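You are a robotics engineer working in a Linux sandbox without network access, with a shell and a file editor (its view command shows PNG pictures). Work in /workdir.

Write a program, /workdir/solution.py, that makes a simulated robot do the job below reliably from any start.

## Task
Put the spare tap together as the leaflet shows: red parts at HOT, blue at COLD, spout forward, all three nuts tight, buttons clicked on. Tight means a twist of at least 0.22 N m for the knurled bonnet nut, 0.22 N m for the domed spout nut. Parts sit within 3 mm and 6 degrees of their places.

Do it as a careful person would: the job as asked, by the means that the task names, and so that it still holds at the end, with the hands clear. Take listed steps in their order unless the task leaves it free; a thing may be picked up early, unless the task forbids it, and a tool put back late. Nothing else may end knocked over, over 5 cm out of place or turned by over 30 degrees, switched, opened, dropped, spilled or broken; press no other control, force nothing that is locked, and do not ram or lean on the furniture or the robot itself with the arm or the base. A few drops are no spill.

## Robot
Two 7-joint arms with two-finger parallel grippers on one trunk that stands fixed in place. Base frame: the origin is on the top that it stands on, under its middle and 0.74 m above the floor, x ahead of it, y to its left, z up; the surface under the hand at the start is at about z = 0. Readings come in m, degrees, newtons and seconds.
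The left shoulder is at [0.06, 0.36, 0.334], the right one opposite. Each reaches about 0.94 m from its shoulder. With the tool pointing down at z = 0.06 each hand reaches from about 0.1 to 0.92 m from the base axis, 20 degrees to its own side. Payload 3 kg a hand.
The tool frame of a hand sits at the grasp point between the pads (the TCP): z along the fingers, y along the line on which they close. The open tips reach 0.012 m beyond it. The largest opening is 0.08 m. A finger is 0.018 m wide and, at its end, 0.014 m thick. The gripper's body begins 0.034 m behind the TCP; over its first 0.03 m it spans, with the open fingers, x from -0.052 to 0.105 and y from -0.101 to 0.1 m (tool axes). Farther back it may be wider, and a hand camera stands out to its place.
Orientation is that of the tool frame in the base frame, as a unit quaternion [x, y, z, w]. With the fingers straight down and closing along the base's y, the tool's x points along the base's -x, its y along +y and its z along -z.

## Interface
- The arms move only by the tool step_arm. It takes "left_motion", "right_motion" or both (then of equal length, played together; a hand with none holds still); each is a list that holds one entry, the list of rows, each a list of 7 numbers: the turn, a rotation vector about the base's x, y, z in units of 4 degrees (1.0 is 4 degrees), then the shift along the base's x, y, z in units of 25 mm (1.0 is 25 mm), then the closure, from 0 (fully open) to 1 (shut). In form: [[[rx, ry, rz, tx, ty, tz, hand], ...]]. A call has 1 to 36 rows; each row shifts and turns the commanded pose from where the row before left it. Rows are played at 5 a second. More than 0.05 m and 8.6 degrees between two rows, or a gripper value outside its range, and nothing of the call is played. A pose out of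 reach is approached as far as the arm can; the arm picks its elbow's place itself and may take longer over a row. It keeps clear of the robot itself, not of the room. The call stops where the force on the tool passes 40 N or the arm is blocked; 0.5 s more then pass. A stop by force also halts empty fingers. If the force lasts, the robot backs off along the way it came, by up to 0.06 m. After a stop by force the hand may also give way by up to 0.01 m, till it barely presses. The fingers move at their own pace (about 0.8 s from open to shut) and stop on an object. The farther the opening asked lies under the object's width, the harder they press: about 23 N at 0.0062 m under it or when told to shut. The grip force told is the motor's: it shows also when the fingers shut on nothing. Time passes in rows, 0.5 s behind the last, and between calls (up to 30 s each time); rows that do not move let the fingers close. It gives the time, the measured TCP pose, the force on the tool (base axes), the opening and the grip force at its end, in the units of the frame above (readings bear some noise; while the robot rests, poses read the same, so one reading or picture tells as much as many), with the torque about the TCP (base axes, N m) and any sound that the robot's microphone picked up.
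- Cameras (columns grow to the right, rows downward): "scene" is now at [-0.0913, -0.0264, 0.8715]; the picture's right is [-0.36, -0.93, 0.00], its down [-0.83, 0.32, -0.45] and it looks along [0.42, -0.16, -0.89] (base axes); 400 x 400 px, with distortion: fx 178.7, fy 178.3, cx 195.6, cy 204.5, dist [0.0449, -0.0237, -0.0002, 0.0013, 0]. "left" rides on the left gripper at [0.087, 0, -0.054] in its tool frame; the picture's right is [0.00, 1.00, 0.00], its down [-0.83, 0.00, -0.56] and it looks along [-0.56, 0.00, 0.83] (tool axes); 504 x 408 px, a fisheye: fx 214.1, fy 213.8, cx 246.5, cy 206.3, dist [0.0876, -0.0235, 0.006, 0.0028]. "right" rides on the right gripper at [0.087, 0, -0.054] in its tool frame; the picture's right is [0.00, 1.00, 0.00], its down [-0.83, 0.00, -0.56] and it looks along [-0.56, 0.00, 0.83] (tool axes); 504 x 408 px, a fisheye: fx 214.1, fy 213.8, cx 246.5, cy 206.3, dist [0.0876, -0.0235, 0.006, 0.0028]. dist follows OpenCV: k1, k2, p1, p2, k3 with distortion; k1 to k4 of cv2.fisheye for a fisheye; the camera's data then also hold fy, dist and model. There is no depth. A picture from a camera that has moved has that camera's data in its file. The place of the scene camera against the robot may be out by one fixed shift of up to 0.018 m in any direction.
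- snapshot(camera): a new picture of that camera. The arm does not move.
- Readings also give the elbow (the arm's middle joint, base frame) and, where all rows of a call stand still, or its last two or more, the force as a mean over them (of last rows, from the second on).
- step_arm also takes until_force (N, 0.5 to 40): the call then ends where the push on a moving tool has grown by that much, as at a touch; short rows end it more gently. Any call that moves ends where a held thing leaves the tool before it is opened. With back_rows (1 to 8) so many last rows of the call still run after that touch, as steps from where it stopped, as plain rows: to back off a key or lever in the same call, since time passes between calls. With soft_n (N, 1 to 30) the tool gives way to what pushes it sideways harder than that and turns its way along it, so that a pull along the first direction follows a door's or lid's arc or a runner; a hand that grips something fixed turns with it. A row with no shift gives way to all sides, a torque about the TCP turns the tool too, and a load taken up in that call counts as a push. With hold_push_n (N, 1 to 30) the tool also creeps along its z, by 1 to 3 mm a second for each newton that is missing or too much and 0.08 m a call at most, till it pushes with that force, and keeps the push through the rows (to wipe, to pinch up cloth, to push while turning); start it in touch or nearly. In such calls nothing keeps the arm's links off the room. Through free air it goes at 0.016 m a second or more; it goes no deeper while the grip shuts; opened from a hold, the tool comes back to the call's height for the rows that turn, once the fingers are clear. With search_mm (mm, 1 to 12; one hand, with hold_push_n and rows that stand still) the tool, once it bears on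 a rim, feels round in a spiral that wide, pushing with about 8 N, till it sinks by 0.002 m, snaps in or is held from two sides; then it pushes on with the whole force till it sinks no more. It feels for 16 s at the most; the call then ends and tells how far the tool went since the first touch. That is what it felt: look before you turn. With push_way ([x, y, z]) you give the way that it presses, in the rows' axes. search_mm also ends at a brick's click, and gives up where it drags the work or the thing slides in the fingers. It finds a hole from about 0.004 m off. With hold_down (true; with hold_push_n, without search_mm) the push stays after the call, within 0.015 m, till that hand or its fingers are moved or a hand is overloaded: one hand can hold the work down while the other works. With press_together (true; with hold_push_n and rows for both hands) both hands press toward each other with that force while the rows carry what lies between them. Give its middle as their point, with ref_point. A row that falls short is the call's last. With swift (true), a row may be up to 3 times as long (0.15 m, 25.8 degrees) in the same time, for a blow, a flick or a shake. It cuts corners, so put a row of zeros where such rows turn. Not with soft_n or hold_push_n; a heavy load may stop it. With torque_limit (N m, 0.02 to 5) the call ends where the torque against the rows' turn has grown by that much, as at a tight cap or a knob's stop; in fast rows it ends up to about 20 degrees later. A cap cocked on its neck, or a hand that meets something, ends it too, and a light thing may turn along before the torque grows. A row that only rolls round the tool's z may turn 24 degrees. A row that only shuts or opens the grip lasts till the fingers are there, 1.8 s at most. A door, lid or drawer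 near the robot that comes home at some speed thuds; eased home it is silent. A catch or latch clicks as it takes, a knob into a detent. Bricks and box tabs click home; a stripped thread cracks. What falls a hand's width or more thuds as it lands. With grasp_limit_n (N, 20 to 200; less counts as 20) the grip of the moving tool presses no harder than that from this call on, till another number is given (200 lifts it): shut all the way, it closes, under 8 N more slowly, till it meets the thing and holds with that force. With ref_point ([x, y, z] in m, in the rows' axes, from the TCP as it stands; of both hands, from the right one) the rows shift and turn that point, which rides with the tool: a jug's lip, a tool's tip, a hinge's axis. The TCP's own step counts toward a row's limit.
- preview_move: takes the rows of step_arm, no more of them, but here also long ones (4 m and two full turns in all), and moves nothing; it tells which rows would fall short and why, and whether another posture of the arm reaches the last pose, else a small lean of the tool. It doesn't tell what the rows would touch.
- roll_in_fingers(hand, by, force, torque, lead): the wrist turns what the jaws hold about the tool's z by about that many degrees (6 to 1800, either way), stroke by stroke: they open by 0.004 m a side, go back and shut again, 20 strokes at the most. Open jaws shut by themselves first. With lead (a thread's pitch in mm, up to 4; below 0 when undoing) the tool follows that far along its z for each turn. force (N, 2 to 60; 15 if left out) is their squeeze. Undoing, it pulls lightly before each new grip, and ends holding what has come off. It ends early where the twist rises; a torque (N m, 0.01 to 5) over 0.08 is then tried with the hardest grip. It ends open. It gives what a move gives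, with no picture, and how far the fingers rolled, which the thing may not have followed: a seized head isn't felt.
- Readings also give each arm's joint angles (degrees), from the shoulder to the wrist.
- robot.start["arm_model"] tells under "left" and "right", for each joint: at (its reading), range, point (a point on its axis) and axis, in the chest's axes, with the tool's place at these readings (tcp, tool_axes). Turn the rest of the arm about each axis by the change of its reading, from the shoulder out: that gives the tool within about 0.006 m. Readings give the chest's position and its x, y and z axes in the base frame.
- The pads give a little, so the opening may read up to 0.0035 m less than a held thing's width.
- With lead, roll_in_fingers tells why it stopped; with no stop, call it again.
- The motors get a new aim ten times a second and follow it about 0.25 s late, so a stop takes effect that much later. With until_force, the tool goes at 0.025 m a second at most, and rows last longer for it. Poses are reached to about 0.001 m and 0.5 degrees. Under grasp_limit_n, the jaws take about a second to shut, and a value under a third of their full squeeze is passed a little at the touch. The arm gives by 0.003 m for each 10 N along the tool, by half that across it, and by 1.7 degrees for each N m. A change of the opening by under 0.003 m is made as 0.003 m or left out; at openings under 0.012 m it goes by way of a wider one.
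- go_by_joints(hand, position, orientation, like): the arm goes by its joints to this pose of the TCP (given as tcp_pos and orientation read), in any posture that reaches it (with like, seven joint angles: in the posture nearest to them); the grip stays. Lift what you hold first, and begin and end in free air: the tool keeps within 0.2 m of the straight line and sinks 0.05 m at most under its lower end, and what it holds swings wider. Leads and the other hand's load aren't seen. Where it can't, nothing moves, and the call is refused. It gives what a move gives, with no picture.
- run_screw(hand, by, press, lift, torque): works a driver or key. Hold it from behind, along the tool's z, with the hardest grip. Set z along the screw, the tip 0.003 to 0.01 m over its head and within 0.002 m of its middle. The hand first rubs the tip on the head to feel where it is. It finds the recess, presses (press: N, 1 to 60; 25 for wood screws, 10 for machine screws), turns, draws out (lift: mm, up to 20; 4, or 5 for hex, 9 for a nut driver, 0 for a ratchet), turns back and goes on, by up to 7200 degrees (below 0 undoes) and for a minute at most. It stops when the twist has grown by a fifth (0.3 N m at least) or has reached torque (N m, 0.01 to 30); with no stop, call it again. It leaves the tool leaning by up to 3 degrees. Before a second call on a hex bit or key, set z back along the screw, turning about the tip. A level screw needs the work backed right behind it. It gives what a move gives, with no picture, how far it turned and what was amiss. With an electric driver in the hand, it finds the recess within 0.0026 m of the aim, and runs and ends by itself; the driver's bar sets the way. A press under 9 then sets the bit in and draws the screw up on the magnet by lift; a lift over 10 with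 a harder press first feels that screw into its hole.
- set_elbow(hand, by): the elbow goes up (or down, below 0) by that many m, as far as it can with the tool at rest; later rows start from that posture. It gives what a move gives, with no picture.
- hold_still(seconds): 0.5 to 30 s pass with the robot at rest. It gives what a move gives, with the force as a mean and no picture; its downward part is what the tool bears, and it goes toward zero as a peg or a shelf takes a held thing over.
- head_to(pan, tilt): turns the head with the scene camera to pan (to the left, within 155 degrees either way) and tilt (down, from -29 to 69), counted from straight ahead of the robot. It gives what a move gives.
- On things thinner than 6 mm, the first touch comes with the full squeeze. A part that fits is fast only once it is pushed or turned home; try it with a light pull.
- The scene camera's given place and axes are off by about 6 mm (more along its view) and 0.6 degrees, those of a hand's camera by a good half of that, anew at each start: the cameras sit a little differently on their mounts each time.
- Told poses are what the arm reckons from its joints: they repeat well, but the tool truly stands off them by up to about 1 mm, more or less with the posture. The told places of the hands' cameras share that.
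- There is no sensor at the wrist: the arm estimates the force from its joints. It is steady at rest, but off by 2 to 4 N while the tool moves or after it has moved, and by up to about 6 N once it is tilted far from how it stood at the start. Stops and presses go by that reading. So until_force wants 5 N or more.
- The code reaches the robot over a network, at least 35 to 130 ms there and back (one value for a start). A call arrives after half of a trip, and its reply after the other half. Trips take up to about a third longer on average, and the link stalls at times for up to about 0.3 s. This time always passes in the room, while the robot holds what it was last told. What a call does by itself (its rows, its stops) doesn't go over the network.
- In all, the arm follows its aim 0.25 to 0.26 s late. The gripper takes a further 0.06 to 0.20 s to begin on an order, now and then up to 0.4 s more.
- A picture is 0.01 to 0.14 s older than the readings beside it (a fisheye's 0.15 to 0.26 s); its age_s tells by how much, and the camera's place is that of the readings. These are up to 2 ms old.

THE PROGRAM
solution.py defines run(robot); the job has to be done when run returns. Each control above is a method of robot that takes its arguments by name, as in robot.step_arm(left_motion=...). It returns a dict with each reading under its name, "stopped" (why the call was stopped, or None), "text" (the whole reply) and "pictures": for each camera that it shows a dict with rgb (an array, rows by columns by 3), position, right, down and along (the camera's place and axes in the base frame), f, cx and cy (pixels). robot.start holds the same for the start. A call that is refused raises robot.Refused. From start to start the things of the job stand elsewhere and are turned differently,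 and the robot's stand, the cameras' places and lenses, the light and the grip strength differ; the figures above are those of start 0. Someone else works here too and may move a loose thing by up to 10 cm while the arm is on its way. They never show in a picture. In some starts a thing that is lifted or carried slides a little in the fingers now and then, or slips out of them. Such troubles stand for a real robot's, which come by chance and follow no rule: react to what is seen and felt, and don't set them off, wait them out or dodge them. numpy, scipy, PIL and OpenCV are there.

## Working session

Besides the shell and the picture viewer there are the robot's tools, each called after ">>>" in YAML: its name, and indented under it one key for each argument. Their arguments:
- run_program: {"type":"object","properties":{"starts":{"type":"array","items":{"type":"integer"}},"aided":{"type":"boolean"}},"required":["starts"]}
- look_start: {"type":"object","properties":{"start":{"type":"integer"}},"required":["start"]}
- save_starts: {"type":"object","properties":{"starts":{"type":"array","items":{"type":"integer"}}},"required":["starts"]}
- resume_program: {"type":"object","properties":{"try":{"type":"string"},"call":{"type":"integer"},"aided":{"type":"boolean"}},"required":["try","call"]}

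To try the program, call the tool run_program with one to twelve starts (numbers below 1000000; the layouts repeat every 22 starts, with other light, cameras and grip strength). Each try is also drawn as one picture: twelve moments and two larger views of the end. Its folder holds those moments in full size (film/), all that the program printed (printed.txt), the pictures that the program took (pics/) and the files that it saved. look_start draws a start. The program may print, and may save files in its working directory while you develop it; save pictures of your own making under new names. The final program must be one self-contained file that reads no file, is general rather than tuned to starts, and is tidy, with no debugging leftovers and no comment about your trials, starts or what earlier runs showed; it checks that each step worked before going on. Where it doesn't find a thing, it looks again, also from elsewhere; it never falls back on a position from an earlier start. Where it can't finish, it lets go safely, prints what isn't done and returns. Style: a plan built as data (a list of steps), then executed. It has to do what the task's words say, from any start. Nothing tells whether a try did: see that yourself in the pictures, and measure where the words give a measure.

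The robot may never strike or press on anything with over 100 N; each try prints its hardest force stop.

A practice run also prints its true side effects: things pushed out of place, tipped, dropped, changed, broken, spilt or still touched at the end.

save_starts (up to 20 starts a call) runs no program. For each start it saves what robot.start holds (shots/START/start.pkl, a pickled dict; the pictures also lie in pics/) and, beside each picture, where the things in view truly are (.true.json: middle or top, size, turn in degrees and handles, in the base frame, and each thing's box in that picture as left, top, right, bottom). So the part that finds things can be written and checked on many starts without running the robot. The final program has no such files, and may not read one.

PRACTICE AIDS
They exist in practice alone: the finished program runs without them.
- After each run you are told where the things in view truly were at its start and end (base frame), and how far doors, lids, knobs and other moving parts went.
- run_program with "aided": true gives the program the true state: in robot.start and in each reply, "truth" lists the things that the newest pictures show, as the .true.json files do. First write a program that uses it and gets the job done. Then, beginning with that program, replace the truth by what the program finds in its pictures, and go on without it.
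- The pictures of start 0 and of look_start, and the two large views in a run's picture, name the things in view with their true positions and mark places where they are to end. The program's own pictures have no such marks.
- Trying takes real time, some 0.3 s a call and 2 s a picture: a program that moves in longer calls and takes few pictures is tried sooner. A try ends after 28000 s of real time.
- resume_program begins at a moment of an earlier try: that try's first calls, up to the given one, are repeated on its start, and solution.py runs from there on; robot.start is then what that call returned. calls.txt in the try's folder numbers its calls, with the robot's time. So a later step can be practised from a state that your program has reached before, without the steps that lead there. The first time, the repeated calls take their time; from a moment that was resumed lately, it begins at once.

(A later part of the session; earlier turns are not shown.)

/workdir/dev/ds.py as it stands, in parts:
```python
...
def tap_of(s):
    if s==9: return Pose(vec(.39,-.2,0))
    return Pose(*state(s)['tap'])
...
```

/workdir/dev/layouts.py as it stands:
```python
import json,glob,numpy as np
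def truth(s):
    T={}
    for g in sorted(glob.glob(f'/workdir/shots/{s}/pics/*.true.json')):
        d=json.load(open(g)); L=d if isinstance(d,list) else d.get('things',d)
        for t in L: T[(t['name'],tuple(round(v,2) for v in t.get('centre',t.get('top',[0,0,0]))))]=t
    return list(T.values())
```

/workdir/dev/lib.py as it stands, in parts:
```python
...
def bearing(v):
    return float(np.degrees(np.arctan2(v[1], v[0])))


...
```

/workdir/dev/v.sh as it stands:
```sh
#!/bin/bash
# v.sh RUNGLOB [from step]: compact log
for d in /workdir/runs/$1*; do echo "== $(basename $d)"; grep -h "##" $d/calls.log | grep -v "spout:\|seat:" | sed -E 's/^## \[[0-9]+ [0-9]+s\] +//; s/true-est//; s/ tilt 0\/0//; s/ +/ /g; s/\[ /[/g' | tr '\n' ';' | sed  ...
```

>>> run_program:
  starts: [0,1,3,4,5,12]
  aided: true

```text
start 0: the program ran to its end; ended at 772 s after 513 calls; force stops 0; side effects: none; picture: runs/039_start0/film.png
truly, at the start (base frame, m): rubber valve seat middle [0.482, -0.047, 0.006], turned -71.0 degrees; red cartridge middle [0.293, 0.118, 0.03], turned 88.0 degrees; acrylic knob middle [0.337, -0.109, 0.016], turned 72.0 degrees; rubber valve seat middle [0.202, -0.261, 0.006], turned -80.0 degrees; blue cartridge middle [0.215, -0.056, 0.03], turned -138.0 degrees; acrylic knob middle [0.472, 0.009, 0.016], turned -86.0 degrees; spray diverter middle [0.31, 0.028, 0.017], turned 42.0 degrees; nylon bearing ring middle [0.333, -0.32, 0.004], turned -1.0 degrees; nylon bearing ring middle [0.274, -0.253, 0.004], turned -93.0 degrees; swivel spout middle [0.271, -0.47, 0.026], turned 159.0 degrees; knurled bonnet nut middle [0.137, 0.041, 0.008], turned 160.0 degrees; red index button middle [0.346, -0.222, 0.005],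 turned -19.0 degrees; knurled bonnet nut middle [0.39, 0.072, 0.008], turned 140.0 degrees; blue index button middle [0.285, -0.308, 0.005], turned -122.0 degrees; domed spout nut middle [0.508, 0.1, 0.013], turned -67.0 degrees; spout rest middle [0.324, -0.441, 0.023], turned -95.0 degrees
truly, at the end (base frame, m): rubber valve seat middle [0.482, -0.047, 0.006], turned -71.0 degrees; red cartridge middle [0.293, 0.118, 0.03], turned 88.0 degrees; acrylic knob middle [0.337, -0.109, 0.016], turned 72.0 degrees; rubber valve seat middle [0.202, -0.261, 0.006], turned -80.0 degrees; blue cartridge middle [0.215, -0.056, 0.03], turned -138.0 degrees; acrylic knob middle [0.472, 0.009, 0.016], turned -86.0 degrees; nylon bearing ring middle [0.441, -0.2, 0.092], turned -123.0 degrees; swivel spout middle [0.36, -0.197, 0.094], turned -92.0 degrees; knurled bonnet nut middle [0.137, 0.041, 0.008], turned 160.0 degrees; red index button middle [0.346, -0.222, 0.005], turned -19.0 degrees; knurled bonnet nut middle [0.39, 0.072, 0.008], turned 140.0 degrees; blue index button middle [0.285, -0.308, 0.005], turned -122.0 degrees; domed spout nut middle [0.44, -0.2, 0.109], turned 112.0 degrees; can opener shell middle [0.31, 0.558, 0.054], turned -90.0 degrees; large drive gear middle [0.395, 0.76, 0.009], turned -90.0 degrees; iron foot weight middle [0.45, 0.55, 0.016], turned 0.0 degrees
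[178 278s] 12 Trouble: the spout at the post does not go in @ carry_out:1858 > lower:1797
[266 426s] 13 Trouble: the bearing ring at the post does not go in @ carry_out:1858 > lower:1797
[513 772s] finished

start 1: the program ran to its end; ended at 699 s after 464 calls; force stops 1, the hardest at 40 N; side effects: none; picture: runs/039_start1/film.png
truly, at the start (base frame, m): rubber valve seat middle [0.314, -0.313, 0.006], turned 6.0 degrees; red cartridge middle [0.44, 0.117, 0.03], turned 144.0 degrees; acrylic knob middle [0.212, 0.067, 0.016], turned -176.0 degrees; rubber valve seat middle [0.228, -0.234, 0.006], turned -4.0 degrees; blue cartridge middle [0.309, -0.07, 0.03], turned 24.0 degrees; acrylic knob middle [0.424, 0.013, 0.016], turned 65.0 degrees; spray diverter middle [0.337, -0.209, 0.017], turned -21.0 degrees; nylon bearing ring middle [0.122, -0.071, 0.004], turned 136.0 degrees; nylon bearing ring middle [0.255, -0.283, 0.004], turned -2.0 degrees; swivel spout middle [0.379, -0.444, 0.025], turned -31.0 degrees; knurled bonnet nut middle [0.274, 0.067, 0.008], turned -108.0 degrees; red index button middle [0.36, -0.308, 0.005], turned -75.0 degrees; knurled bonnet nut middle [0.315, 0.167, 0.008], turned 53.0 degrees; blue index button middle [0.317, -0.256, 0.005], turned -40.0 degrees; domed spout nut middle [0.338, 0.003, 0.013], turned -110.0 degrees; tap leaflet middle [0.626, -0.21, 0.133], turned -89.0 degrees
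truly, at the end (base frame, m): rubber valve seat middle [0.314, -0.313, 0.006], turned 6.0 degrees; red cartridge middle [0.44, 0.117, 0.03], turned 144.0 degrees; acrylic knob middle [0.212, 0.067, 0.016], turned -176.0 degrees; rubber valve seat middle [0.228, -0.234, 0.006], turned -4.0 degrees; blue cartridge middle [0.309, -0.07, 0.03], turned 24.0 degrees; acrylic knob middle [0.424, 0.013, 0.016], turned 65.0 degrees; spray diverter middle [0.44, -0.2, 0.097], turned -21.0 degrees; nylon bearing ring middle [0.44, -0.2, 0.054], turned 59.0 degrees; nylon bearing ring middle [0.441, -0.2, 0.092], turned 54.0 degrees; swivel spout middle [0.36, -0.198, 0.094], turned -92.0 degrees; knurled bonnet nut middle [0.274, 0.067, 0.008], turned -108.0 degrees; red index button middle [0.36, -0.308, 0.005], turned -75.0 degrees; knurled bonnet nut middle [0.315, 0.167, 0.008], turned 53.0 degrees; blue index button middle [0.317, -0.256, 0.005], turned -40.0 degrees; domed spout nut middle [0.44, -0.2, 0.109], turned -37.0 degrees; can opener shell middle [0.31, 0.558, 0.054], turned -90.0 degrees
[464 699s] finished

start 3: the program ran to its end; ended at 946 s after 571 calls; force stops 0; side effects: none; picture: runs/039_start3/film.png
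truly, at the start (base frame, m): rubber valve seat middle [0.145, -0.204, 0.006], turned 130.0 degrees; red cartridge middle [0.533, 0.041, 0.03], turned 92.0 degrees; acrylic knob middle [0.261, 0.09, 0.016], turned 122.0 degrees; rubber valve seat middle [0.495, -0.181, 0.006], turned -117.0 degrees; blue cartridge middle [0.154, -0.146, 0.03], turned 101.0 degrees; acrylic knob middle [0.318, 0.194, 0.016], turned -153.0 degrees; spray diverter middle [0.382, -0.217, 0.017], turned 11.0 degrees; nylon bearing ring middle [0.21, -0.293, 0.004], turned -109.0 degrees; nylon bearing ring middle [0.274, -0.192, 0.004], turned 124.0 degrees; swivel spout middle [0.32, -0.458, 0.033], turned 43.0 degrees; knurled bonnet nut middle [0.329, -0.012, 0.008], turned -72.0 degrees; red index button middle [0.344, -0.201, 0.005], turned 70.0 degrees; knurled bonnet nut middle [0.403, 0.134, 0.008], turned -163.0 degrees; blue index button middle [0.345, -0.27, 0.005], turned 30.0 degrees; domed spout nut middle [0.371, 0.067, 0.013], turned -111.0 degrees; tap leaflet middle [0.625, -0.207, 0.133], turned -89.0 degrees
truly, at the end (base frame, m): rubber valve seat middle [0.145, -0.204, 0.006], turned 130.0 degrees; acrylic knob middle [0.261, 0.09, 0.016], turned 122.0 degrees; acrylic knob middle [0.318, 0.194, 0.016], turned -153.0 degrees; spray diverter middle [0.44, -0.2, 0.097], turned -19.0 degrees; nylon bearing ring middle [0.44, -0.2, 0.054], turned -31.0 degrees; nylon bearing ring middle [0.274, -0.192, 0.004], turned 124.0 degrees; swivel spout middle [0.359, -0.2, 0.091], turned -90.0 degrees; knurled bonnet nut middle [0.329, -0.012, 0.008], turned -72.0 degrees; red index button middle [0.344, -0.201, 0.005], turned 70.0 degrees; knurled bonnet nut middle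 [0.403, 0.134, 0.008], turned -163.0 degrees; blue index button middle [0.345, -0.27, 0.005], turned 30.0 degrees; domed spout nut middle [0.44, -0.2, 0.109], turned -13.0 degrees; can opener shell middle [0.31, 0.558, 0.054], turned -90.0 degrees; large drive gear middle [0.395, 0.76, 0.009], turned -90.0 degrees; iron foot weight middle [0.45, 0.55, 0.016], turned 0.0 degrees; spout rest middle [0.292, -0.393, 0.023], turned -81.0 degrees
[117 204s] 10 Trouble: the diverter at the post does not go in @ carry_out:1858 > lower:1797
[214 351s] 12 Trouble: the spout at the post does not go in @ carry_out:1858 > lower:1797
[389 636s] 13 Trouble: the hand has no room at the bearing ring @ carry_out:1856 > fetch:1702 > make_room:1694
[390 666s] 13 Trouble: the hand has no room at the bearing ring @ carry_out:1856 > fetch:1702 > make_room:1694
[571 946s] finished

start 4: the program ran to its end; ended at 705 s after 474 calls; force stops 0; side effects: none; picture: runs/039_start4/film.png
truly, at the start (base frame, m): rubber valve seat middle [0.394, 0.085, 0.006], turned 125.0 degrees; red cartridge middle [0.441, 0.133, 0.03], turned 166.0 degrees; acrylic knob middle [0.357, 0.016, 0.016], turned 153.0 degrees; blue cartridge middle [0.441, 0.246, 0.03], turned -59.0 degrees; acrylic knob middle [0.092, 0.022, 0.016], turned 121.0 degrees; spray diverter middle [0.449, 0.043, 0.017], turned -118.0 degrees; nylon bearing ring middle [0.173, -0.15, 0.004], turned -20.0 degrees; nylon bearing ring middle [0.333, -0.123, 0.004], turned -70.0 degrees; swivel spout middle [0.318, -0.424, 0.045], turned -114.0 degrees; knurled bonnet nut middle [0.175, 0.035, 0.008], turned -161.0 degrees; red index button middle [0.314, -0.174, 0.005], turned 18.0 degrees; knurled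 bonnet nut middle [0.33, 0.122, 0.008], turned 10.0 degrees; blue index button middle [0.204, -0.206, 0.005], turned 54.0 degrees; domed spout nut middle [0.563, 0.109, 0.013], turned 54.0 degrees; tap leaflet middle [0.613, -0.174, 0.133], turned -89.0 degrees; spout rest middle [0.334, -0.389, 0.023], turned -81.0 degrees
truly, at the end (base frame, m): rubber valve seat middle [0.394, 0.085, 0.006], turned 125.0 degrees; red cartridge middle [0.441, 0.133, 0.03], turned 166.0 degrees; acrylic knob middle [0.357, 0.016, 0.016], turned 153.0 degrees; rubber valve seat middle [0.097, 0.084, 0.006], turned 70.0 degrees; blue cartridge middle [0.441, 0.246, 0.03], turned -59.0 degrees; acrylic knob middle [0.092, 0.022, 0.016], turned 121.0 degrees; spray diverter middle [0.44, -0.15, 0.097], turned -148.0 degrees; nylon bearing ring middle [0.44, -0.15, 0.054], turned -58.0 degrees; nylon bearing ring middle [0.333, -0.123, 0.004], turned -70.0 degrees; swivel spout middle [0.359, -0.15, 0.091], turned -90.0 degrees; knurled bonnet nut middle [0.175, 0.035, 0.008], turned -161.0 degrees; knurled bonnet nut middle [0.33, 0.122, 0.008], turned 10.0 degrees; blue index button middle [0.204, -0.206, 0.005], turned 54.0 degrees; domed spout nut middle [0.44, -0.15, 0.109], turned -46.0 degrees; can opener shell middle [0.31, 0.608, 0.054], turned -90.0 degrees; shaft holder middle [0.31, 0.855, 0.01], turned -90.0 degrees
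[290 452s] 13 Trouble: the hand has no room at the bearing ring @ carry_out:1856 > fetch:1702 > make_room:1694
[291 458s] 13 Trouble: the hand has no room at the bearing ring @ carry_out:1856 > fetch:1702 > make_room:1694
[474 705s] finished

start 5: the program ran to its end; ended at 593 s after 396 calls; force stops 0; side effects: none; picture: runs/039_start5/film.png
truly, at the start (base frame, m): rubber valve seat middle [0.304, 0.069, 0.006], turned 167.0 degrees; red cartridge middle [0.237, 0.111, 0.03], turned 160.0 degrees; acrylic knob middle [0.077, -0.165, 0.016], turned 84.0 degrees; rubber valve seat middle [0.296, -0.01, 0.006], turned 4.0 degrees; blue cartridge middle [0.399, 0.13, 0.03], turned -3.0 degrees; acrylic knob middle [0.288, -0.071, 0.016], turned -149.0 degrees; nylon bearing ring middle [0.156, -0.152, 0.004], turned 76.0 degrees; nylon bearing ring middle [0.198, -0.262, 0.004], turned 11.0 degrees; swivel spout middle [0.256, -0.348, 0.029], turned 179.0 degrees; knurled bonnet nut middle [0.136, 0.112, 0.008], turned 93.0 degrees; red index button middle [0.245, -0.143, 0.005], turned -40.0 degrees; knurled bonnet nut middle [0.343, 0.249, 0.008], turned -145.0 degrees; blue index button middle [0.314, -0.218, 0.005], turned 23.0 degrees; domed spout nut middle [0.368, 0.069, 0.013], turned -62.0 degrees; tap leaflet middle [0.565, -0.152, 0.133], turned -94.0 degrees; can opener leaflet middle [0.579, 0.44, 0.133], turned -90.0 degrees
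truly, at the end (base frame, m): rubber valve seat middle [0.304, 0.069, 0.006], turned 167.0 degrees; red cartridge middle [0.237, 0.111, 0.03], turned 160.0 degrees; acrylic knob middle [0.077, -0.165, 0.016], turned 84.0 degrees; rubber valve seat middle [0.296, -0.01, 0.006], turned 4.0 degrees; blue cartridge middle [0.399, 0.13, 0.03], turned -3.0 degrees; acrylic knob middle [0.288, -0.071, 0.016], turned -149.0 degrees; spray diverter middle [0.39, -0.15, 0.097], turned -46.0 degrees; nylon bearing ring middle [0.39, -0.15, 0.054], turned 66.0 degrees; nylon bearing ring middle [0.39, -0.15, 0.062], turned 84.0 degrees; swivel spout middle [0.256, -0.348, 0.029], turned 179.0 degrees; knurled bonnet nut middle [0.136, 0.112, 0.008], turned 93.0 degrees; red index button middle [0.245, -0.143, 0.005], turned -40.0 degrees; knurled bonnet nut middle [0.343, 0.249, 0.008], turned -145.0 degrees; blue index button middle [0.314, -0.218, 0.005], turned 23.0 degrees; domed spout nut middle [0.39, -0.15, 0.109], turned 86.0 degrees; can opener shell middle [0.26, 0.608, 0.054], turned -90.0 degrees
[157 244s] 12 Trouble: no arm finds a way to the spout @ carry_out:1856 > fetch:1704 > take:1512
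[168 244s] 12 Trouble: no arm finds a way to the spout @ carry_out:1856 > fetch:1704 > take:1512
[396 593s] finished

start 12: the program ran to its end; ended at 901 s after 615 calls; force stops 0; side effects: none; picture: runs/039_start12/film.png
truly, at the start (base frame, m): acrylic knob middle [0.353, 0.063, 0.016], turned 80.0 degrees; rubber valve seat middle [0.248, 0.076, 0.006], turned 95.0 degrees; blue cartridge middle [0.185, -0.185, 0.03], turned -1.0 degrees; acrylic knob middle [0.425, 0.009, 0.016], turned -100.0 degrees; spray diverter middle [0.48, -0.002, 0.017], turned -171.0 degrees; nylon bearing ring middle [0.325, -0.076, 0.004], turned 149.0 degrees; nylon bearing ring middle [0.32, -0.169, 0.004], turned 138.0 degrees; swivel spout middle [0.37, -0.397, 0.032], turned -67.0 degrees; knurled bonnet nut middle [0.153, -0.03, 0.008], turned 54.0 degrees; red index button middle [0.322, -0.241, 0.005], turned -66.0 degrees; knurled bonnet nut middle [0.363, 0.191, 0.008], turned 46.0 degrees; blue index button middle [0.364, -0.306, 0.005], turned -70.0 degrees; domed spout nut middle [0.479, 0.119, 0.013], turned 144.0 degrees; tap leaflet middle [0.629, -0.2, 0.133], turned -90.0 degrees; can opener leaflet middle [0.629, 0.39, 0.133], turned -90.0 degrees; micro switch block middle [0.435, 0.27, 0.012], turned -90.0 degrees
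truly, at the end (base frame, m): rubber valve seat middle [0.151, 0.02, 0.006], turned 167.0 degrees; red cartridge middle [0.092, -0.011, 0.03], turned -11.0 degrees; acrylic knob middle [0.353, 0.063, 0.016], turned 80.0 degrees; rubber valve seat middle [0.248, 0.076, 0.006], turned 95.0 degrees; blue cartridge middle [0.185, -0.185, 0.03], turned -1.0 degrees; acrylic knob middle [0.425, 0.009, 0.016], turned -100.0 degrees; nylon bearing ring middle [0.44, -0.2, 0.062], turned 157.0 degrees; swivel spout middle [0.373, -0.63, 0.024], turned 25.0 degrees; knurled bonnet nut middle [0.153, -0.03, 0.008], turned 54.0 degrees; red index button middle [0.322, -0.241, 0.005], turned -66.0 degrees; knurled bonnet nut middle [0.363, 0.191, 0.008], turned 46.0 degrees; blue index button middle [0.364, -0.306, 0.005], turned -70.0 degrees; domed spout nut middle [0.44, -0.2, 0.109], turned -95.0 degrees; motor rotor middle [0.31, 0.757, 0.046], turned -90.0 degrees; can opener shell middle [0.31, 0.558, 0.054], turned -90.0 degrees; shaft holder middle [0.31, 0.805, 0.01], turned -90.0 degrees
[245 366s] 12 Trouble: the spout at the post does not go in @ carry_out:1858 > lower:1797
[387 603s] 12 Trouble: the spout at the post does not go in @ carry_out:1858 > lower:1797
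[615 901s] finished
```

```bash
cd /workdir; dev/v.sh 039 10 | cut -c1-900
```

```text
== 039_start0
 10 diverter at the post;close diverter [310.3 27.9] right lean0 0.79 moved [-0.3 0.5] [0.1 -0.4 0. ];held [0.1 -0.4 -1. ] tilt 1/0 op7.2;held [-0.1 -0.1 -0.1] tilt 1/0 op7.2;port [-0.3 1. ];foot -0.2 [1.3 -1. -1.7] ;done [0.1 -0. -0. ];
 11 bearing ring at the post;close bearing ring [333.3 -319.6] right lean10 0.94 moved [0.7 0.3] [-1. -0.6 -0. ];held [-1. -0.6 -1. ] op37.1;held [-0.1 -1.1 -0.1] op37.1;port [-0.7 -0.6];foot 1.2 [0.1 2.5 1.3] ;done [0.5 0.6 -0. ];
 12 spout at the post;close spout [236.3 -551.3] right lean14 None;scan [268. -480.1 21.6];close spout [237.3 -549.1] right lean15 0.24 moved [0. 0.] [-1.1 0.6 1. ] tilt 16/17 yaw 159.0/161;held [-10.6 3.1 -13. ] tilt 23/17 yaw 164.0/161 op36.5;held [-2.1 -7.2 -19.1] tilt 14/0 yaw -85.0/270 op36.5;port [-0.4 -0.1];12 Trouble: the spout at the post does not go in @ carry_out:1858 > lower:1797;scan [360. -620.1 20.9];set aside spout [283.6 -619.5 2. ];
 12 spout at the post;close spout [283.6 -619.5] right lean11 0.27 moved [0. 0.] [0.4 -0.2 1.5] tilt 11/11 yaw 95.0/96;held [-0.6 -0.2 0.5] tilt 12/11 yaw 95.0/96 op38.0;held [-0.1 1.8 -0.1] tilt 2/0 yaw -91.0/270 op38.0;port [1.1 -0.7];foot -2.2 [-1.5 -2. -2.4] ;done [-2.2 0.5 -3. ] tilt 3/0 yaw -90.0/270;
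 13 bearing ring at the post;close bearing ring [273.8 -252.5] right lean45 0.96 moved [0.8 -0. ] [-0.6 -0.4 -0. ];held [-2.1 2.6 -0. ] op35.8;set aside bearing ring [344.1 -572.1 0. ];close bearing ring [344.1 -572.1] right lean0 0.91 moved [-0.2 2.5] [-1.9 -0.4 -0. ];held [-1.9 -0.4 -1. ] op36.7;held [-1.1 -1.1 -0.1] op36.7;port [-0. -2.8];13 Trouble: the bearing ring at the post does not go in @ carry_out:1858 > lower:1797;set aside bearing ring [392.2 148. 0. ];
 13 bearing ring at the post;close bearing ring [392.2 148. ] right lean0 None;scan [392.2 148. 3.5];close bearing ring [453.7 102. ] right lean0 0.94 moved [-0.8 0.7] [0. 0.2 -0. ];held [1. -0.8 -0. ] op37.3;held [-0.1 -1.1 -0.1] op37.3;port [0.5 -0.1];foot 0.9 [-1.1 -2. 0. ] ;done [0.3 -0. 1. ] tilt 3/0;
 14 domed nut at the post;close domed nut [508.3 99.3] right lean0 0.63 moved [-0.3 1.4] [-0.1 -0.7 0. ];held [-0.1 -0.7 -1. ] op37.3;held [0.9 -0.1 -0.1] op37.3;port [2.4 0.9];foot 2.9 [0.8 -2.6 -2.3] ;held [0.2 0.5 0.1] tilt 8/0 op37.1;held [-1. 2.6 1. ] tilt 1/0 op36.5;stroke False 267 [(41.0, 116.0)] [(127.0, 115.0)];held [-3.7 -1.5 1. ] op36.5;held [0.9 -2.8 1.5] op36.5;stroke False 269 [(127.0, 113.0)] [(-142.0, 112.0)];held [-4.2 -2.5 1.7] op36.5;held [1.1 -3.7 2.8] op36.5;stroke False 271 [(-142.0, 112.0)] [(-52.0, 111.0)];held [-4.9 -2. 0.4] op36.5;held [0.3 -1.3 1.3] op36.5;stroke False 270 [(-51.0, 111.0)] [(38.0, 110.0)];held [-5.2 -2.1 -1.3] op37.6;held [-0.8 1.1 -0.8] op36.5;stroke False 270 [(112.0, 110.0)] [(-172.0, 109.0)];held [-4.7 -1.9 -0.7] op36.9;held [3. 2.7 -1. ] tilt 0/1 op36.5;stroke True 163 [(-79.0, 110.0)] [(113.0, 109.0)];held [-2.6 -1. -1. ] tilt 0/1 op47.5

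== 039_start1
 10 diverter at the post;close diverter [336.4 -208.6] right lean0 0.77 moved [-0.1 -0.4] [0.7 0. -0. ];held [-0.3 0. -0. ] tilt 1/0 op7.0;held [0.1 0.4 -0.1] tilt 1/0 op7.0;port [-0.3 -0.7];foot 0.5 [-2.7 0.6 1. ] ;done [0.5 0.1 -0. ];
 11 bearing ring at the post;close bearing ring [122.1 -71.3] right lean0 0.94 moved [-0.6 0.1] [0.5 0.2 -0. ];held [0.4 -0.6 -0. ] op36.8;held [-0.9 -0.6 -0.1] op36.8;port [0.6 -1.1];foot 1.3 [-1.4 2.1 1.4] ;done [-0.5 1.5 -0. ];
 12 spout at the post;close spout [415.6 -364.5] right lean0 0.22 moved [0. 0.] [-0.5 0.3 0.6] tilt 61/63 yaw -31.0/-46;held [-0.2 -0.3 0.5] tilt 62/63 yaw -30.0/-46 op17.3;pass right 130 stations 54.0 115.0 roll -169;held [-0.5 -1.2 -0.4] tilt 124/124 yaw 91.0/255 op17.3;pass left 190 stations 115.0 39.0 roll 1;held [-0.6 0.2 -0.2] tilt 95/95 yaw 90.0/253 op17.3;scan [360. -572.1 21.2];set aside spout [282.3 -572. 2.4];close spout [282.3 -572. ] right lean12 0.26 moved [0. 0.] [0.2 -0.7 2.3] tilt 11/12 yaw 90.0/91;held [0.2 -0.7 2.3] tilt 11/12 yaw 91.0/91 op37.8;held [0.4 0.5 0.9] tilt 1/1 yaw -90.0/270 op37.8;port [0.3 -0.4];foot -1.0 [-0.5 -0.7 -2.6] ;done [-1.2 -0.3 -3. ] tilt 3/0 yaw -90.0/-90;
 13 bearing ring at the post;close bearing ring [254.7 -283.1] right lean40 0.94 moved [0.9 -0.5] [-0.6 0.6 0. ];held [0. 0.4 0.5] op36.8;set aside bearing ring [392.1 -555.9 -0. ];close bearing ring [392.1 -555.9] right lean0 0.92 moved [0. 0.2] [-0.1 -0.3 -0. ];held [-0.1 -0.3 -1. ] op36.2;held [0.1 -0.6 -0.1] op36.2;port [-0. -1.1];foot 1.7 [-3.8 0.9 2.3] ;done [0.1 0.4 1. ] tilt 3/0;
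 14 domed nut at the post;close domed nut [337.4 3.7] right lean0 0.56 moved [-0. -0.] [0.6 -0.6 0. ];held [0.6 -0.6 0. ] op37.4;held [1.1 0.4 -0.1] op37.4;port [2. -0.1];foot 0.2 [-1.4 -0.8 1.6] ;held [-2.1 -1. -0.2] op36.8;held [0.3 -1.1 -0.2] op36.5;stroke False 267 [(-20.0, 113.0)] [(69.0, 112.0)];held [-4.8 -1.2 1.8] op36.5;held [2.1 -4.7 1.9] op36.5;stroke False 272 [(68.0, 112.0)] [(158.0, 111.0)];held [-3.2 -1.6 0.4] op36.5;held [1.3 -2.7 0.4] op36.5;stroke False 271 [(158.0, 111.0)] [(-111.0, 110.0)];held [-2.8 -1.2 -0.4] op36.5;held [0. 0.1 0.5] op36.5;stroke False 270 [(-22.0, 110.0)] [(69.0, 109.0)];held [-3.8 -1.9 -0.5] op36.2;held [4. 0.3 -1. ] op36.2;stroke True 194 [(-112.0, 110.0)] [(53.0, 109.0)];held [-1.9 -0.5 -2.1] op37.4;held [-0.2 0.4 -1.1] op36.5;stroke True 102 [(53.0, 109.0)] [(-34.0, 109.0)];held [-1.9 -0.5 -1. ] tilt 0/1 op48.3;ladder 0 [59, 61, 60, 60, 60, 60

== 039_start12
 10 diverter at the post;close diverter [479.6 -2.1] right lean0 0.78 moved [-1.1 0.3] [1.5 -0.1 -0. ];held [1.5 -0.1 -0. ] op6.6;held [1. -0.2 -0.1] op6.6;port [-0.5 0. ];foot -0.1 [-1.2 -1.3 0.8] ;done [0.5 -0.2 -0. ];
 11 bearing ring at the post;close bearing ring [320. -169.3] right lean0 0.93 moved [-0.7 0.4] [0.6 -0.1 -0. ];held [0.6 -0.1 -0. ] op36.3;held [0. -0.2 0.9] op36.3;port [-1.3 -0.7];foot 0.0 [-0.8 -0.5 1.2] ;done [1.3 0.5 -0. ];
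 12 spout at the post;close spout [443.6 -359.8] right lean13 None;scan [375.6 -393.8 28.9];close spout [443.8 -360.4] right lean16 None;scan [375.2 -393.9 26.6];close spout [444.2 -360.8] right lean13 None;scan [375.7 -394.1 28.6];close spout [444.1 -359.4] right lean13 0.27 moved [0. 0.] [0.1 -0.9 0.8] tilt 11/11 yaw -67.0/-68;held [-0.9 0.1 -0.2] tilt 10/11 yaw -67.0/-68 op17.2;scan [344. -604.1 22.6];set aside spout [276.9 -565. 2.2];close spout [276.9 -565. ] right lean12 0.30 moved [0. 0.] [0.2 -1.1 2.3] tilt 11/12 yaw 60.0/61;held [-1.8 1.9 -16.7] tilt 24/12 yaw 61.0/61 op37.8;held [106. 53.9 -70.1] tilt 126/0 yaw -62.0/-90 op36.7;port [1.6 0.6];12 Trouble: the spout at the post does not go in @ carry_out:1858 > lower:1797;scan [376.1 -604. 45.9];set aside spout [258.8 -677.4 17.4];
 12 spout at the post;close spout [258.8 -677.4] right lean2 0.20 moved [0. 0.] [0.4 -0.5 0.6] tilt 90/89 yaw 127.0/37;held [-0.5 -0.4 0.7] tilt 90/90 yaw 133.0/37 op17.5;pass right 100 stations 30.0 114.0 roll -171;held [-0.5 -0.3 -0.3] tilt 136/136 yaw 90.0/258 op17.2;pass left 190 stations 114.0 40.0 roll -1;held [-1.2 1.5 0.7] tilt 94/93 yaw 93.0/252 op17.5;scan [360.6 132.3 21.9];set aside spout [427.2 93.4 2.5];close spout [427.2 93.4] right lean12 None;scan [359.4 132.9 18.6];close spout [426.1 93.6] right lean11 0.32 moved [0. 0.] [0.8 -0. 2.5] tilt 11/11 yaw -120.0/239;held [0.8 -0. 1.5] tilt 12/11 yaw -120.0/239 op37.4;held [0. 6.9 -16.1] tilt 13/0 yaw -95.0/-90 op36.7;port [1.5 0.1];12 Trouble: the spout at the post does not go in @ carry_out:1858 > lower:1797;scan [375.9 -620.1 19.8];set aside spout [337.1 -550.5 10.3];
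 13 bearing ring at the post;close bearing ring [324.8 -76.3] right lean0 0.92 moved [-0.7 0.6] [0.9 -0.2 -0. ];held [0.9 -0.2 -0. ] op37.1;held [0. -0.2 -0.1] op37.1;port [-0.4 -0.1];foot -3.8 [0.3 -2.4 0.5] ;done [0.4 -0.1 -30. ];
 14 domed nut at the post;close domed nut [477.7 119.1] right lean0 0.57 moved [0.8 -0.6] [0.6 0.4 0. ];held [0.6 0.4 0. ] op37.4;held [0. -0.2 -1.1] op37.4;port [-0.8 -0.4];foot 0.8 [-0.8 -1.7 1.4] ;held [0.8 0.1 -0.8] op37.4;held [0.8 0.1 -0.7] op37.4;stroke False 267 [(-94.0, 113.0)] [(-1.0, 112.0)];held [0.8 0.1 0.9] op37.4;held [0.8 0.1 1. ] op37.4;stroke False 270 [(-2.0, 112.0)] [(89.0, 111.0)];held [0.7 0.1 1. ] op37.4;held [0.8 0.2 1.1] op37.4;stroke False 270 [(89.0, 111.0)] [(179.0, 110.0)];held [1.1 -0.1 -1.4] op37.4;held [0.8 0.1 -1.3] op36.7;stroke False 271 [(178.0, 110.0)] [(-82.0, 109.0)];held [0.8 0.1 -2.1] op36.3;held [0.3 -0.3 -1.7] op37.4;stroke True 18 [(-82.0, 109.0)] [(-85.0, 109.0)];held [0.7 0.1 -2.1] op36.7;held [0.7 -0.5 -2.3] op36.7;stroke True 47 [(-85.0, 109.0)] [(-95.0, 109.0)];held [0.8 0.3 -1.1] op48.4;ladder 0 [60, 22, 60, 60, 60, 60, 61, 60, 60, 60] [(

== 039_start3
 10 diverter at the post;close diverter [382. -216.4] right lean30 0.56 moved [-2.9 -1.5] [2.9 1. -0. ];held [-1.4 0.8 1. ] tilt 21/0 op6.7;held [-1.1 0.8 1.9] tilt 21/0 op6.7;port [1.2 -1.9];10 Trouble: the diverter at the post does not go in @ carry_out:1858 > lower:1797;set aside diverter [440.2 21.2 0. ];
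 10 diverter at the post;close diverter [440.2 21.2] right lean0 0.79 moved [-6.4 -0.9] [-0.8 1.6 0. ];held [-0.8 1.6 0. ] op6.7;held [-0.1 0.8 -0.1] op6.7;port [0.1 -0.8];foot 0.3 [-1.1 -0.1 1.5] ;done [-0.2 1.6 -0. ];
 11 bearing ring at the post;close bearing ring [209.9 -292.5] right lean40 0.95 moved [1.1 -1.3] [-1. 0.8 0. ];held [-1. -0.2 0. ] op35.9;set aside bearing ring [280.1 -604.1 0. ];close bearing ring [280.1 -604.1] right lean0 0.93 moved [0.5 0.1] [-0.7 -0. -0. ];held [-0.7 -0. -0. ] op36.2;held [-1.1 -0.2 -0.1] op36.2;port [0.1 -0.8];foot 0.0 [0.2 0.7 0.7] ;done [-0.1 0.6 -0. ];
 12 spout at the post;close spout [261.1 -393.9] right lean36 0.25 moved [0. 0.] [-0.2 0.5 0.1] tilt 17/16 yaw 43.0/45;held [-2.2 4.5 -18.9] tilt 31/16 yaw 44.0/45 op37.8;held [99.3 63.4 -63.3] tilt 124/2 yaw -55.0/-90 op37.0;port [0. 0.];12 Trouble: the spout at the post does not go in @ carry_out:1858 > lower:1797;scan [360. -588.1 18.4];set aside spout [278.7 -582.2 33.1];
 12 spout at the post;close spout [278.7 -582.2] right lean6 None;scan [222.7 -637.4 17.6];close spout [278. -583.4] right lean5 0.29 moved [0. 0.] [1. 1.9 1.2] tilt 168/167 yaw 135.0/-46;held [1. 1.9 1.2] tilt 168/167 yaw 135.0/-46 op17.3;pass right 190 stations 54.0 115.0 roll 9;held [0.9 -0.1 -1.1] tilt 85/86 yaw -85.0/-72 op17.3;pass left 100 stations 115.0 40.0 roll -91;held [1.5 0.3 -1.8] tilt 42/44 yaw -90.0/-78 op17.5;pass right 190 stations 39.0 115.0 roll 99;held [1.7 0.8 -1.4] tilt 18/18 yaw -90.0/269 op17.5;pass left 100 stations 114.0 39.0 roll -1;held [2.5 0.8 -1.7] tilt 53/51 yaw -91.0/256 op17.5;scan [151.2 51.9 22.7];set aside spout [150.8 133.8 2. ];close spout [150.8 133.8] right lean11 0.24 moved [0. 0.] [-0.2 -0.4 1.9] tilt 11/11 yaw -1.0/-1;held [-0.2 -0.4 0.9] tilt 11/11 yaw 0.0/-1 op37.8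;held [-0.8 -0.1 1.4] yaw -90.0/-90 op37.8;port [1.9 -0.5];foot -2.0 [-6. -1.1
 13 bearing ring at the post;13 Trouble: the hand has no room at the bearing ring @ carry_out:1856 > fetch:1702 > make_room:1694;
 13 bearing ring at the post;13 Trouble: the hand has no room at the bearing ring @ carry_out:1856 > fetch:1702 > make_room:1694;
 14 domed nut at the post;close domed nut [372. 66.6] right lean0 0.54 moved [-0.4 0.1] [-0.6 0.3 0. ];held [-0.6 0.3 0. ] op37.5;held [-0.1 0.8 -0.1] op37.5;port [0.4 -2. ];foot 0.5 [1.7 1.2 -0.8] ;held [-0.5 0.2 -0.5] op37.5;held [-0.3 0.2 -0.6] op37.5;stroke False 267 [(-13.0, 113.0)] [(80.0, 112.0)];held [0.3 0.7 1.1] tilt 0/1 op37.5;held [-0.4 1.8 1.2] tilt 0/1 op37.5;stroke False 270 [(80.0, 112.0)] [(169.0, 111.0)];held [1.8 1.3 1.7] op36.7;held [-0.4 1.8 0.8] op36.5;stroke False 270 [(-84.0, 112.0)] [(8.0, 110.0)];held [-0. 0.6 0.4] op36.5;held [-0.4 1.8 0.5] op36.5;stroke False 270 [(97.0, 111.0)] [(-172.0, 110.0)];held [-0.8 0.2 -0.8] op36.5;held [-1.9 3.6 -0.2] op36.5;stroke False 270 [(-22.0, 110.0)] [(68.0, 109.0)];held [2.1 1.4 -0.5] op36.7;held [-2.2 5. -0.1] op37.3;stroke False 270 [(-115.0, 110.0)] [(-13.0, 109.0)];held [-0.4 1.9 -1. ] op48.3;ladder 0 [61, 61, 60, 24, 60

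== 039_start4
 10 diverter at the post;close diverter [449.3 43.3] right lean0 0.78 moved [-1.4 0.9] [1.1 -1.1 0. ];held [0.1 -1.1 0. ] tilt 1/0 op7.0;held [-0.6 -0.7 0.8] tilt 1/0 op7.0;port [-0.8 -0. ];foot 0.1 [0.6 -1.3 -0.4] ;done [-0.2 -0.6 -0. ];
 11 bearing ring at the post;close bearing ring [173.7 -149.7] right lean20 None;scan [173.7 -149.7 3.5];close bearing ring [164.9 -91.3] right lean10 0.94 moved [-0.5 1.6] [0.6 -1.4 -0. ];held [0.6 -1.4 -0. ] op36.0;held [-0. -1.7 -0.1] op36.0;port [-1.3 -1.5];foot -22.1 [0.1 -1.4 0.3] ;done [0.3 0.8 -0. ];
 12 spout at the post;scan [440.8 -49.3 0. ];scan [441.2 -249.3 0. ];close spout [388.3 -459.5] right lean23 0.21 moved [0. 0.] [-1.6 2. 0.5] tilt 5/10 yaw -114.0/248;held [-2.6 0. -0.5] tilt 5/10 yaw -115.0/248 op17.5;scan [344. -556.1 22.4];set aside spout [275.3 -520.7 2.7];close spout [275.3 -520.7] right lean11 0.28 moved [0. 0.] [-1. -0.1 1.4] tilt 11/11 yaw 59.0/60;held [-1. 0.9 0.4] tilt 11/11 yaw 59.0/60 op37.9;held [-1. -1.5 -0.1] yaw -90.0/-90 op37.9;port [-0.1 0.3];foot -0.4 [-0.7 -1. -1.4] ;done [-1.9 -0.8 -3. ] tilt 3/0 yaw -90.0/-90;
 13 bearing ring at the post;13 Trouble: the hand has no room at the bearing ring @ carry_out:1856 > fetch:1702 > make_room:1694;
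 13 bearing ring at the post;13 Trouble: the hand has no room at the bearing ring @ carry_out:1856 > fetch:1702 > make_room:1694;
 14 domed nut at the post;close domed nut [563.5 109.8] right lean0 0.57 moved [0.4 0.3] [-0.9 -1.1 -0. ];held [-0.9 -1.1 -1. ] op36.4;held [0.6 -0.2 -0.2] op36.4;port [-0.7 -0.1];foot 0.5 [-1.4 -1.3 -0.5] ;held [-0.3 -0.6 -0.5] op36.4;held [-0.3 -0.6 -0.4] op36.4;stroke False 271 [(-45.0, 113.0)] [(43.0, 112.0)];held [-0.3 -0.6 0.9] op36.5;held [-0.3 -0.6 1. ] op36.5;stroke False 270 [(44.0, 112.0)] [(133.0, 111.0)];held [-0.7 -0.2 1.2] op36.5;held [-0.3 -0.9 1.1] op36.5;stroke False 271 [(133.0, 111.0)] [(-138.0, 110.0)];held [-0.3 0.1 -0.6] op36.5;held [-0.3 -0.4 -0.9] op36.4;stroke True 271 [(-138.0, 110.0)] [(-46.0, 109.0)];held [-1.1 -0.3 -1.4] op36.4;held [-0.4 -1. -1.6] op37.4;stroke True 1 [(-46.0, 109.0)] [(-33.0, 109.0)];held [-0.3 -0.6 -2.1] op37.4;held [-0.8 -0.9 -1.7] op36.7;stroke True 33 [(-33.0, 109.0)] [(-46.0, 109.0)];held [-0.3 -0.6 -1. ] op48.4;ladder 0 [60, 60, 61, 

== 039_start5
 10 diverter at the post;close diverter [237.6 194.5] right lean0 0.73 moved [-0.6 -0.4] [0. -0.1 0. ];held [0. -0.1 0. ] tilt 1/0 op7.0;held [0.5 -0.7 -0.1] tilt 1/0 op7.0;port [0.2 -0.3];foot 0.4 [0.2 -0.8 1.3] ;done [0.3 0.6 0. ];
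 11 bearing ring at the post;close bearing ring [155.9 -152.3] right lean20 0.95 moved [0.5 -0.5] [-0.4 0.9 -0. ];held [-0.5 0.3 -0. ] op36.7;held [0.5 0.1 -0.6] op36.7;port [0.3 -0. ];foot -0.0 [0.8 0.1 2. ] ;done [0.2 0.4 0. ];
 12 spout at the post;12 Trouble: no arm finds a way to the spout @ carry_out:1856 > fetch:1704 > take:1512;
 12 spout at the post;12 Trouble: no arm finds a way to the spout @ carry_out:1856 > fetch:1704 > take:1512;
 13 bearing ring at the post;close bearing ring [197.7 -262.6] right lean40 0.95 moved [-0.1 0.2] [0.4 0.4 -0. ];held [-0.7 -0.5 -1. ] op35.8;set aside bearing ring [344.1 -524.1 0. ];close bearing ring [344.1 -524.1] right lean0 0.92 moved [0.5 -0.4] [-0.6 -0.5 -0. ];held [-0.6 -0.5 -0. ] tilt 1/0 op37.1;held [-0.5 -0.7 -0.1] tilt 1/0 op37.1;port [1.2 0.1];foot -3.8 [0.8 -0.2 1.9] ;done [-0.8 0.2 -30. ];
 14 domed nut at the post;close domed nut [368.4 68.2] right lean0 0.59 moved [0.4 0.8] [-0.9 -0. 0. ];held [-0.9 -1. 0. ] op37.6;held [0.6 0.2 -0.8] op37.6;port [1.4 0.8];foot 1.2 [-0.1 -1. 1.7] ;held [-0.9 -0.5 -1.2] op37.4;held [0.5 -0.3 -1.1] op37.4;stroke False 268 [(86.0, 113.0)] [(179.0, 112.0)];held [-1.9 -0.5 1.9] op37.6;held [1.3 -1.5 2. ] op37.6;stroke False 270 [(179.0, 112.0)] [(-92.0, 111.0)];held [-2. -1. 0.4] op37.4;held [0.4 0.2 0.6] op36.9;stroke False 271 [(-92.0, 111.0)] [(-10.0, 110.0)];held [-1.9 -0.5 -0. ] op36.7;held [0.5 0.1 0.2] op37.3;stroke False 270 [(-10.0, 110.0)] [(86.0, 109.0)];held [-0.9 -0.5 -2.1] op37.3;held [-1.4 0.3 -2.2] op37.3;stroke True 30 [(86.0, 109.0)] [(86.0, 109.0)];held [-1.4 -0.7 -1.9] op37.3;held [0.1 0.6 -0.2] op37.3;stroke False 271 [(86.0, 109.0)] [(86.0, 109.0)];held [-0.9 -0.5 -1. ] op48.2;ladder 0 [49, 60, 60, 61, 60, 60, 60, 60, 60
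```

```bash
cd /workdir; for s in 0 1 3 4 5 12; do echo $s $(grep -h "gf" runs/039_start$s/calls.log | tail -30 | grep -o "gf[0-9]*" | sort | uniq -c | sort -rn | head -3 | tr '\n' ' '); grep -h "ladder" runs/039_start$s/calls.log | cut -c1-150; done; grep -n "stroke True" -B7 runs/039_start4/calls.log | grep -v "snapshot\|held" | cut -c1-230 | head -20; grep -h "torque_limit" runs/039_start0/calls.log | cut -c1-200 | tail -11;  python - <<'E'
import sys; sys.path.insert(0,'/workdir/dev')
from ds import *
print([ (s,*np.round(tap_of(s).p[:2]*1000).astype(int).tolist(), round(bearing(tap_of(s).R[:,0]))) for s in range(20)])
E
```

```text
0 16 gf0 14 gf23
## [443 694s]   ladder 0 [59, 61, 60, 60, 60, 60, 60, 60, 60, 60] [(113.0, 109.0)]
## [505 762s]   ladder 1 [1, 0, 0, 0, 1, 1, 3, 35, 60, 60] [(112.0, 109.0)]
1 16 gf0 12 gf37 2 gf36
## [394 620s]   ladder 0 [59, 61, 60, 60, 60, 60, 60, 60, 60, 60] [(-34.0, 109.0)]
## [456 688s]   ladder 1 [0, 0, 0, 0, 0, 1, 1, 1, 60, 60] [(-37.0, 109.0)]
3 16 gf0 11 gf29 2 gf30
## [501 865s]   ladder 0 [61, 61, 60, 24, 60, 61, 60, 60, 60, 60] [(9.0, 109.0)]
## [563 936s]   ladder 1 [3, 4, 1, 5, 5, 6, 8, 9, 60, 60] [(-13.0, 109.0)]
4 16 gf0 8 gf33 2 gf32
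## [404 624s]   ladder 0 [60, 60, 61, 60, 60, 60, 60, 60, 60, 60] [(-46.0, 109.0)]
## [466 695s]   ladder 1 [1, 1, 10, 13, 16, 16, 15, 16, 16, 60] [(-46.0, 109.0)]
5 16 gf0 10 gf23 3 gf22
## [326 500s]   ladder 0 [49, 60, 60, 61, 60, 60, 60, 60, 60, 60] [(86.0, 109.0)]
## [388 581s]   ladder 1 [4, 7, 8, 8, 8, 38, 8, 60, 60, 61] [(86.0, 109.0)]
12 16 gf0 13 gf29 1 gf28
## [545 827s]   ladder 0 [60, 22, 60, 60, 60, 60, 61, 60, 60, 60] [(-95.0, 109.0)]
## [607 892s]   ladder 1 [0, 1, 0, 0, 0, 1, 0, 29, 3, 60] [(-95.0, 109.0)]
360-343 538 carry_out r 1 rz0 dz0.0 c1.00  [ 440.1 -149.6  113.7] F [-1.3  0.8 -1.1] Tz-0.04 op36.5 gf33  
363-345 543 carry_out r 19 rz-271 dz-1.1 c1.00 {'torque_limit': 0.55} [ 440.8 -150.1  112.6] F [-1.   1.  -0.4] Tz0.22 op36.4 gf33 ['stopped in row 19 (right hand): the torque grew by the amoun'] 
364-346 544 carry_out r 1 rz0 dz0.0 c1.00  [ 440.8 -150.1  112.6] F [-0.8  0.2 -0.7] Tz0.17 op36.4 gf33  
367:## [347 544s]   stroke True 271 [(-138.0, 110.0)] [(-46.0, 109.0)]
--
373-353 552 carry_out r 1 rz0 dz0.0 c1.00  [ 440.6 -148.9  113.4] F [-1.3  2.6 -1.4] Tz-0.13 op36.4 gf33  
376-355 553 carry_out r 19 rz-271 dz-1.1 c1.00 {'torque_limit': 0.55} [ 440.4 -149.   113.6] F [-0.7 -0.7  0.2] Tz0.04 op37.4 gf33 ['stopped in row 2 (right hand): the torque grew by the amount'] 
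377-356 554 carry_out r 1 rz0 dz0.0 c1.00  [ 440.4 -149.   113.6] F [-0.9 -1.2  0.4] Tz0.07 op37.4 gf33  
380:## [357 554s]   stroke True 1 [(-46.0, 109.0)] [(-33.0, 109.0)]
--
386-363 560 carry_out r 1 rz0 dz0.0 c1.00  [ 439.6 -149.5  113.4] F [-2.7 -0.2 -0.2] Tz0.01 op37.4 gf34  
389-365 561 carry_out r 19 rz-270 dz-1.1 c1.00 {'torque_limit': 0.55} [ 440.8 -149.1  113.7] F [ 1.2  0.4 -1.7] Tz-0.05 op36.7 gf33 ['stopped in row 3 (right hand): the torque grew by the amount'] 
390-366 562 carry_out r 1 rz0 dz0.0 c1.00  [ 440.8 -149.1  113.7] F [ 1.5  0.3 -1.7] Tz-0.04 op36.7 gf33  
393:## [367 562s]   stroke True 33 [(-33.0, 109.0)] [(-46.0, 109.0)]
441 693 carry_out r 15 rz-60 dz0.0 c0.40 {'torque_limit': 0.7} [ 443.  -198.8  113.2] F [ 0.9 -2.  -1.4] Tz-0.05 op47.5 gf0  
449 700 carry_out r 15 rz-60 dz0.0 c1.00 {'torque_limit': 0.15} [ 440.9 -200.7  112.7] F [-1.1 -0.9  0.2] Tz0.11 op36.5 gf23 ['stopped in row 2 (right hand): the torque grew by the amount'] 
455 705 carry_out r 15 rz-60 dz0.0 c1.00 {'torque_limit': 0.2} [ 440.8 -200.4  112.3] F [ 1.2 -0.9 -1.3] Tz0.17 op36.5 gf22 ['stopped in row 2 (right hand): the torque grew by the amount'] 
461 710 carry_out r 15 rz-60 dz0.0 c1.00 {'torque_limit': 0.25} [ 440.9 -200.4  112.5] F [ 0.9  1.8 -0.8] Tz0.23 op36.5 gf23 ['stopped in row 2 (right hand): the torque grew by the amount'] 
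467 716 carry_out r 15 rz-60 dz0.0 c1.00 {'torque_limit': 0.3} [ 440.8 -200.6  112.9] F [-0.2 -2.5 -1.7] Tz0.22 op36.5 gf23 ['stopped in row 2 (right hand): the torque grew by the amount'] 
473 721 carry_out r 15 rz-60 dz0.0 c1.00 {'torque_limit': 0.35} [ 440.8 -200.4  112.2] F [-2.7 -2.4 -0.6] Tz0.19 op36.5 gf23 ['stopped in row 2 (right hand): the torque grew by the amount'] 
479 727 carry_out r 15 rz-60 dz0.0 c1.00 {'torque_limit': 0.4} [ 440.7 -200.6  112.8] F [-2.8 -2.6  1.4] Tz0.14 op36.5 gf23 ['stopped in row 2 (right hand): the torque grew by the amount'] 
485 733 carry_out r 15 rz-60 dz0.0 c1.00 {'torque_limit': 0.45} [ 441.3 -201.2  112.1] F [-0.2 -3.   0.5] Tz0.07 op36.9 gf23 ['stopped in row 3 (right hand): the torque grew by the amount'] 
491 741 carry_out r 15 rz-60 dz0.0 c1.00 {'torque_limit': 0.5} [ 440.3 -199.9  112.3] F [-0.2 -1.1 -1.3] Tz0.07 op37.1 gf23 ['stopped in row 10 (right hand): the torque grew by the amoun'] 
497 750 carry_out r 16 rz-60 dz0.0 c1.00 {'torque_limit': 0.6} [ 440.7 -199.1  112.3] F [-4.  -1.4 -0.6] Tz0.17 op36.5 gf23  
503 761 carry_out r 15 rz-60 dz0.0 c1.00 {'torque_limit': 0.7} [ 440.9 -198.8  112.3] F [-5.6 -1.5 -2.7] Tz0.13 op36.5 gf23  
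[(0, 440, -200, 0), (1, 440, -200, 0), (2, 440, -200, 0), (3, 440, -200, 0), (4, 441, -149, 0), (5, 390, -150, 0), (6, 441, -150, 0), (7, 439, -199, 0), (8, 440, -150, 0), (9, 390, -200, 0), (10, 439, -200, 0), (11, 439, -400, 0), (12, 439, -200, 0), (13, 440, -200, 0), (14, 441, -301, 0), (15, 390, -150, 0), (16, 389, -150, 0), (17, 390, -150, 0), (18, 440, -200, 0), (19, 440, -249, 0)]
```

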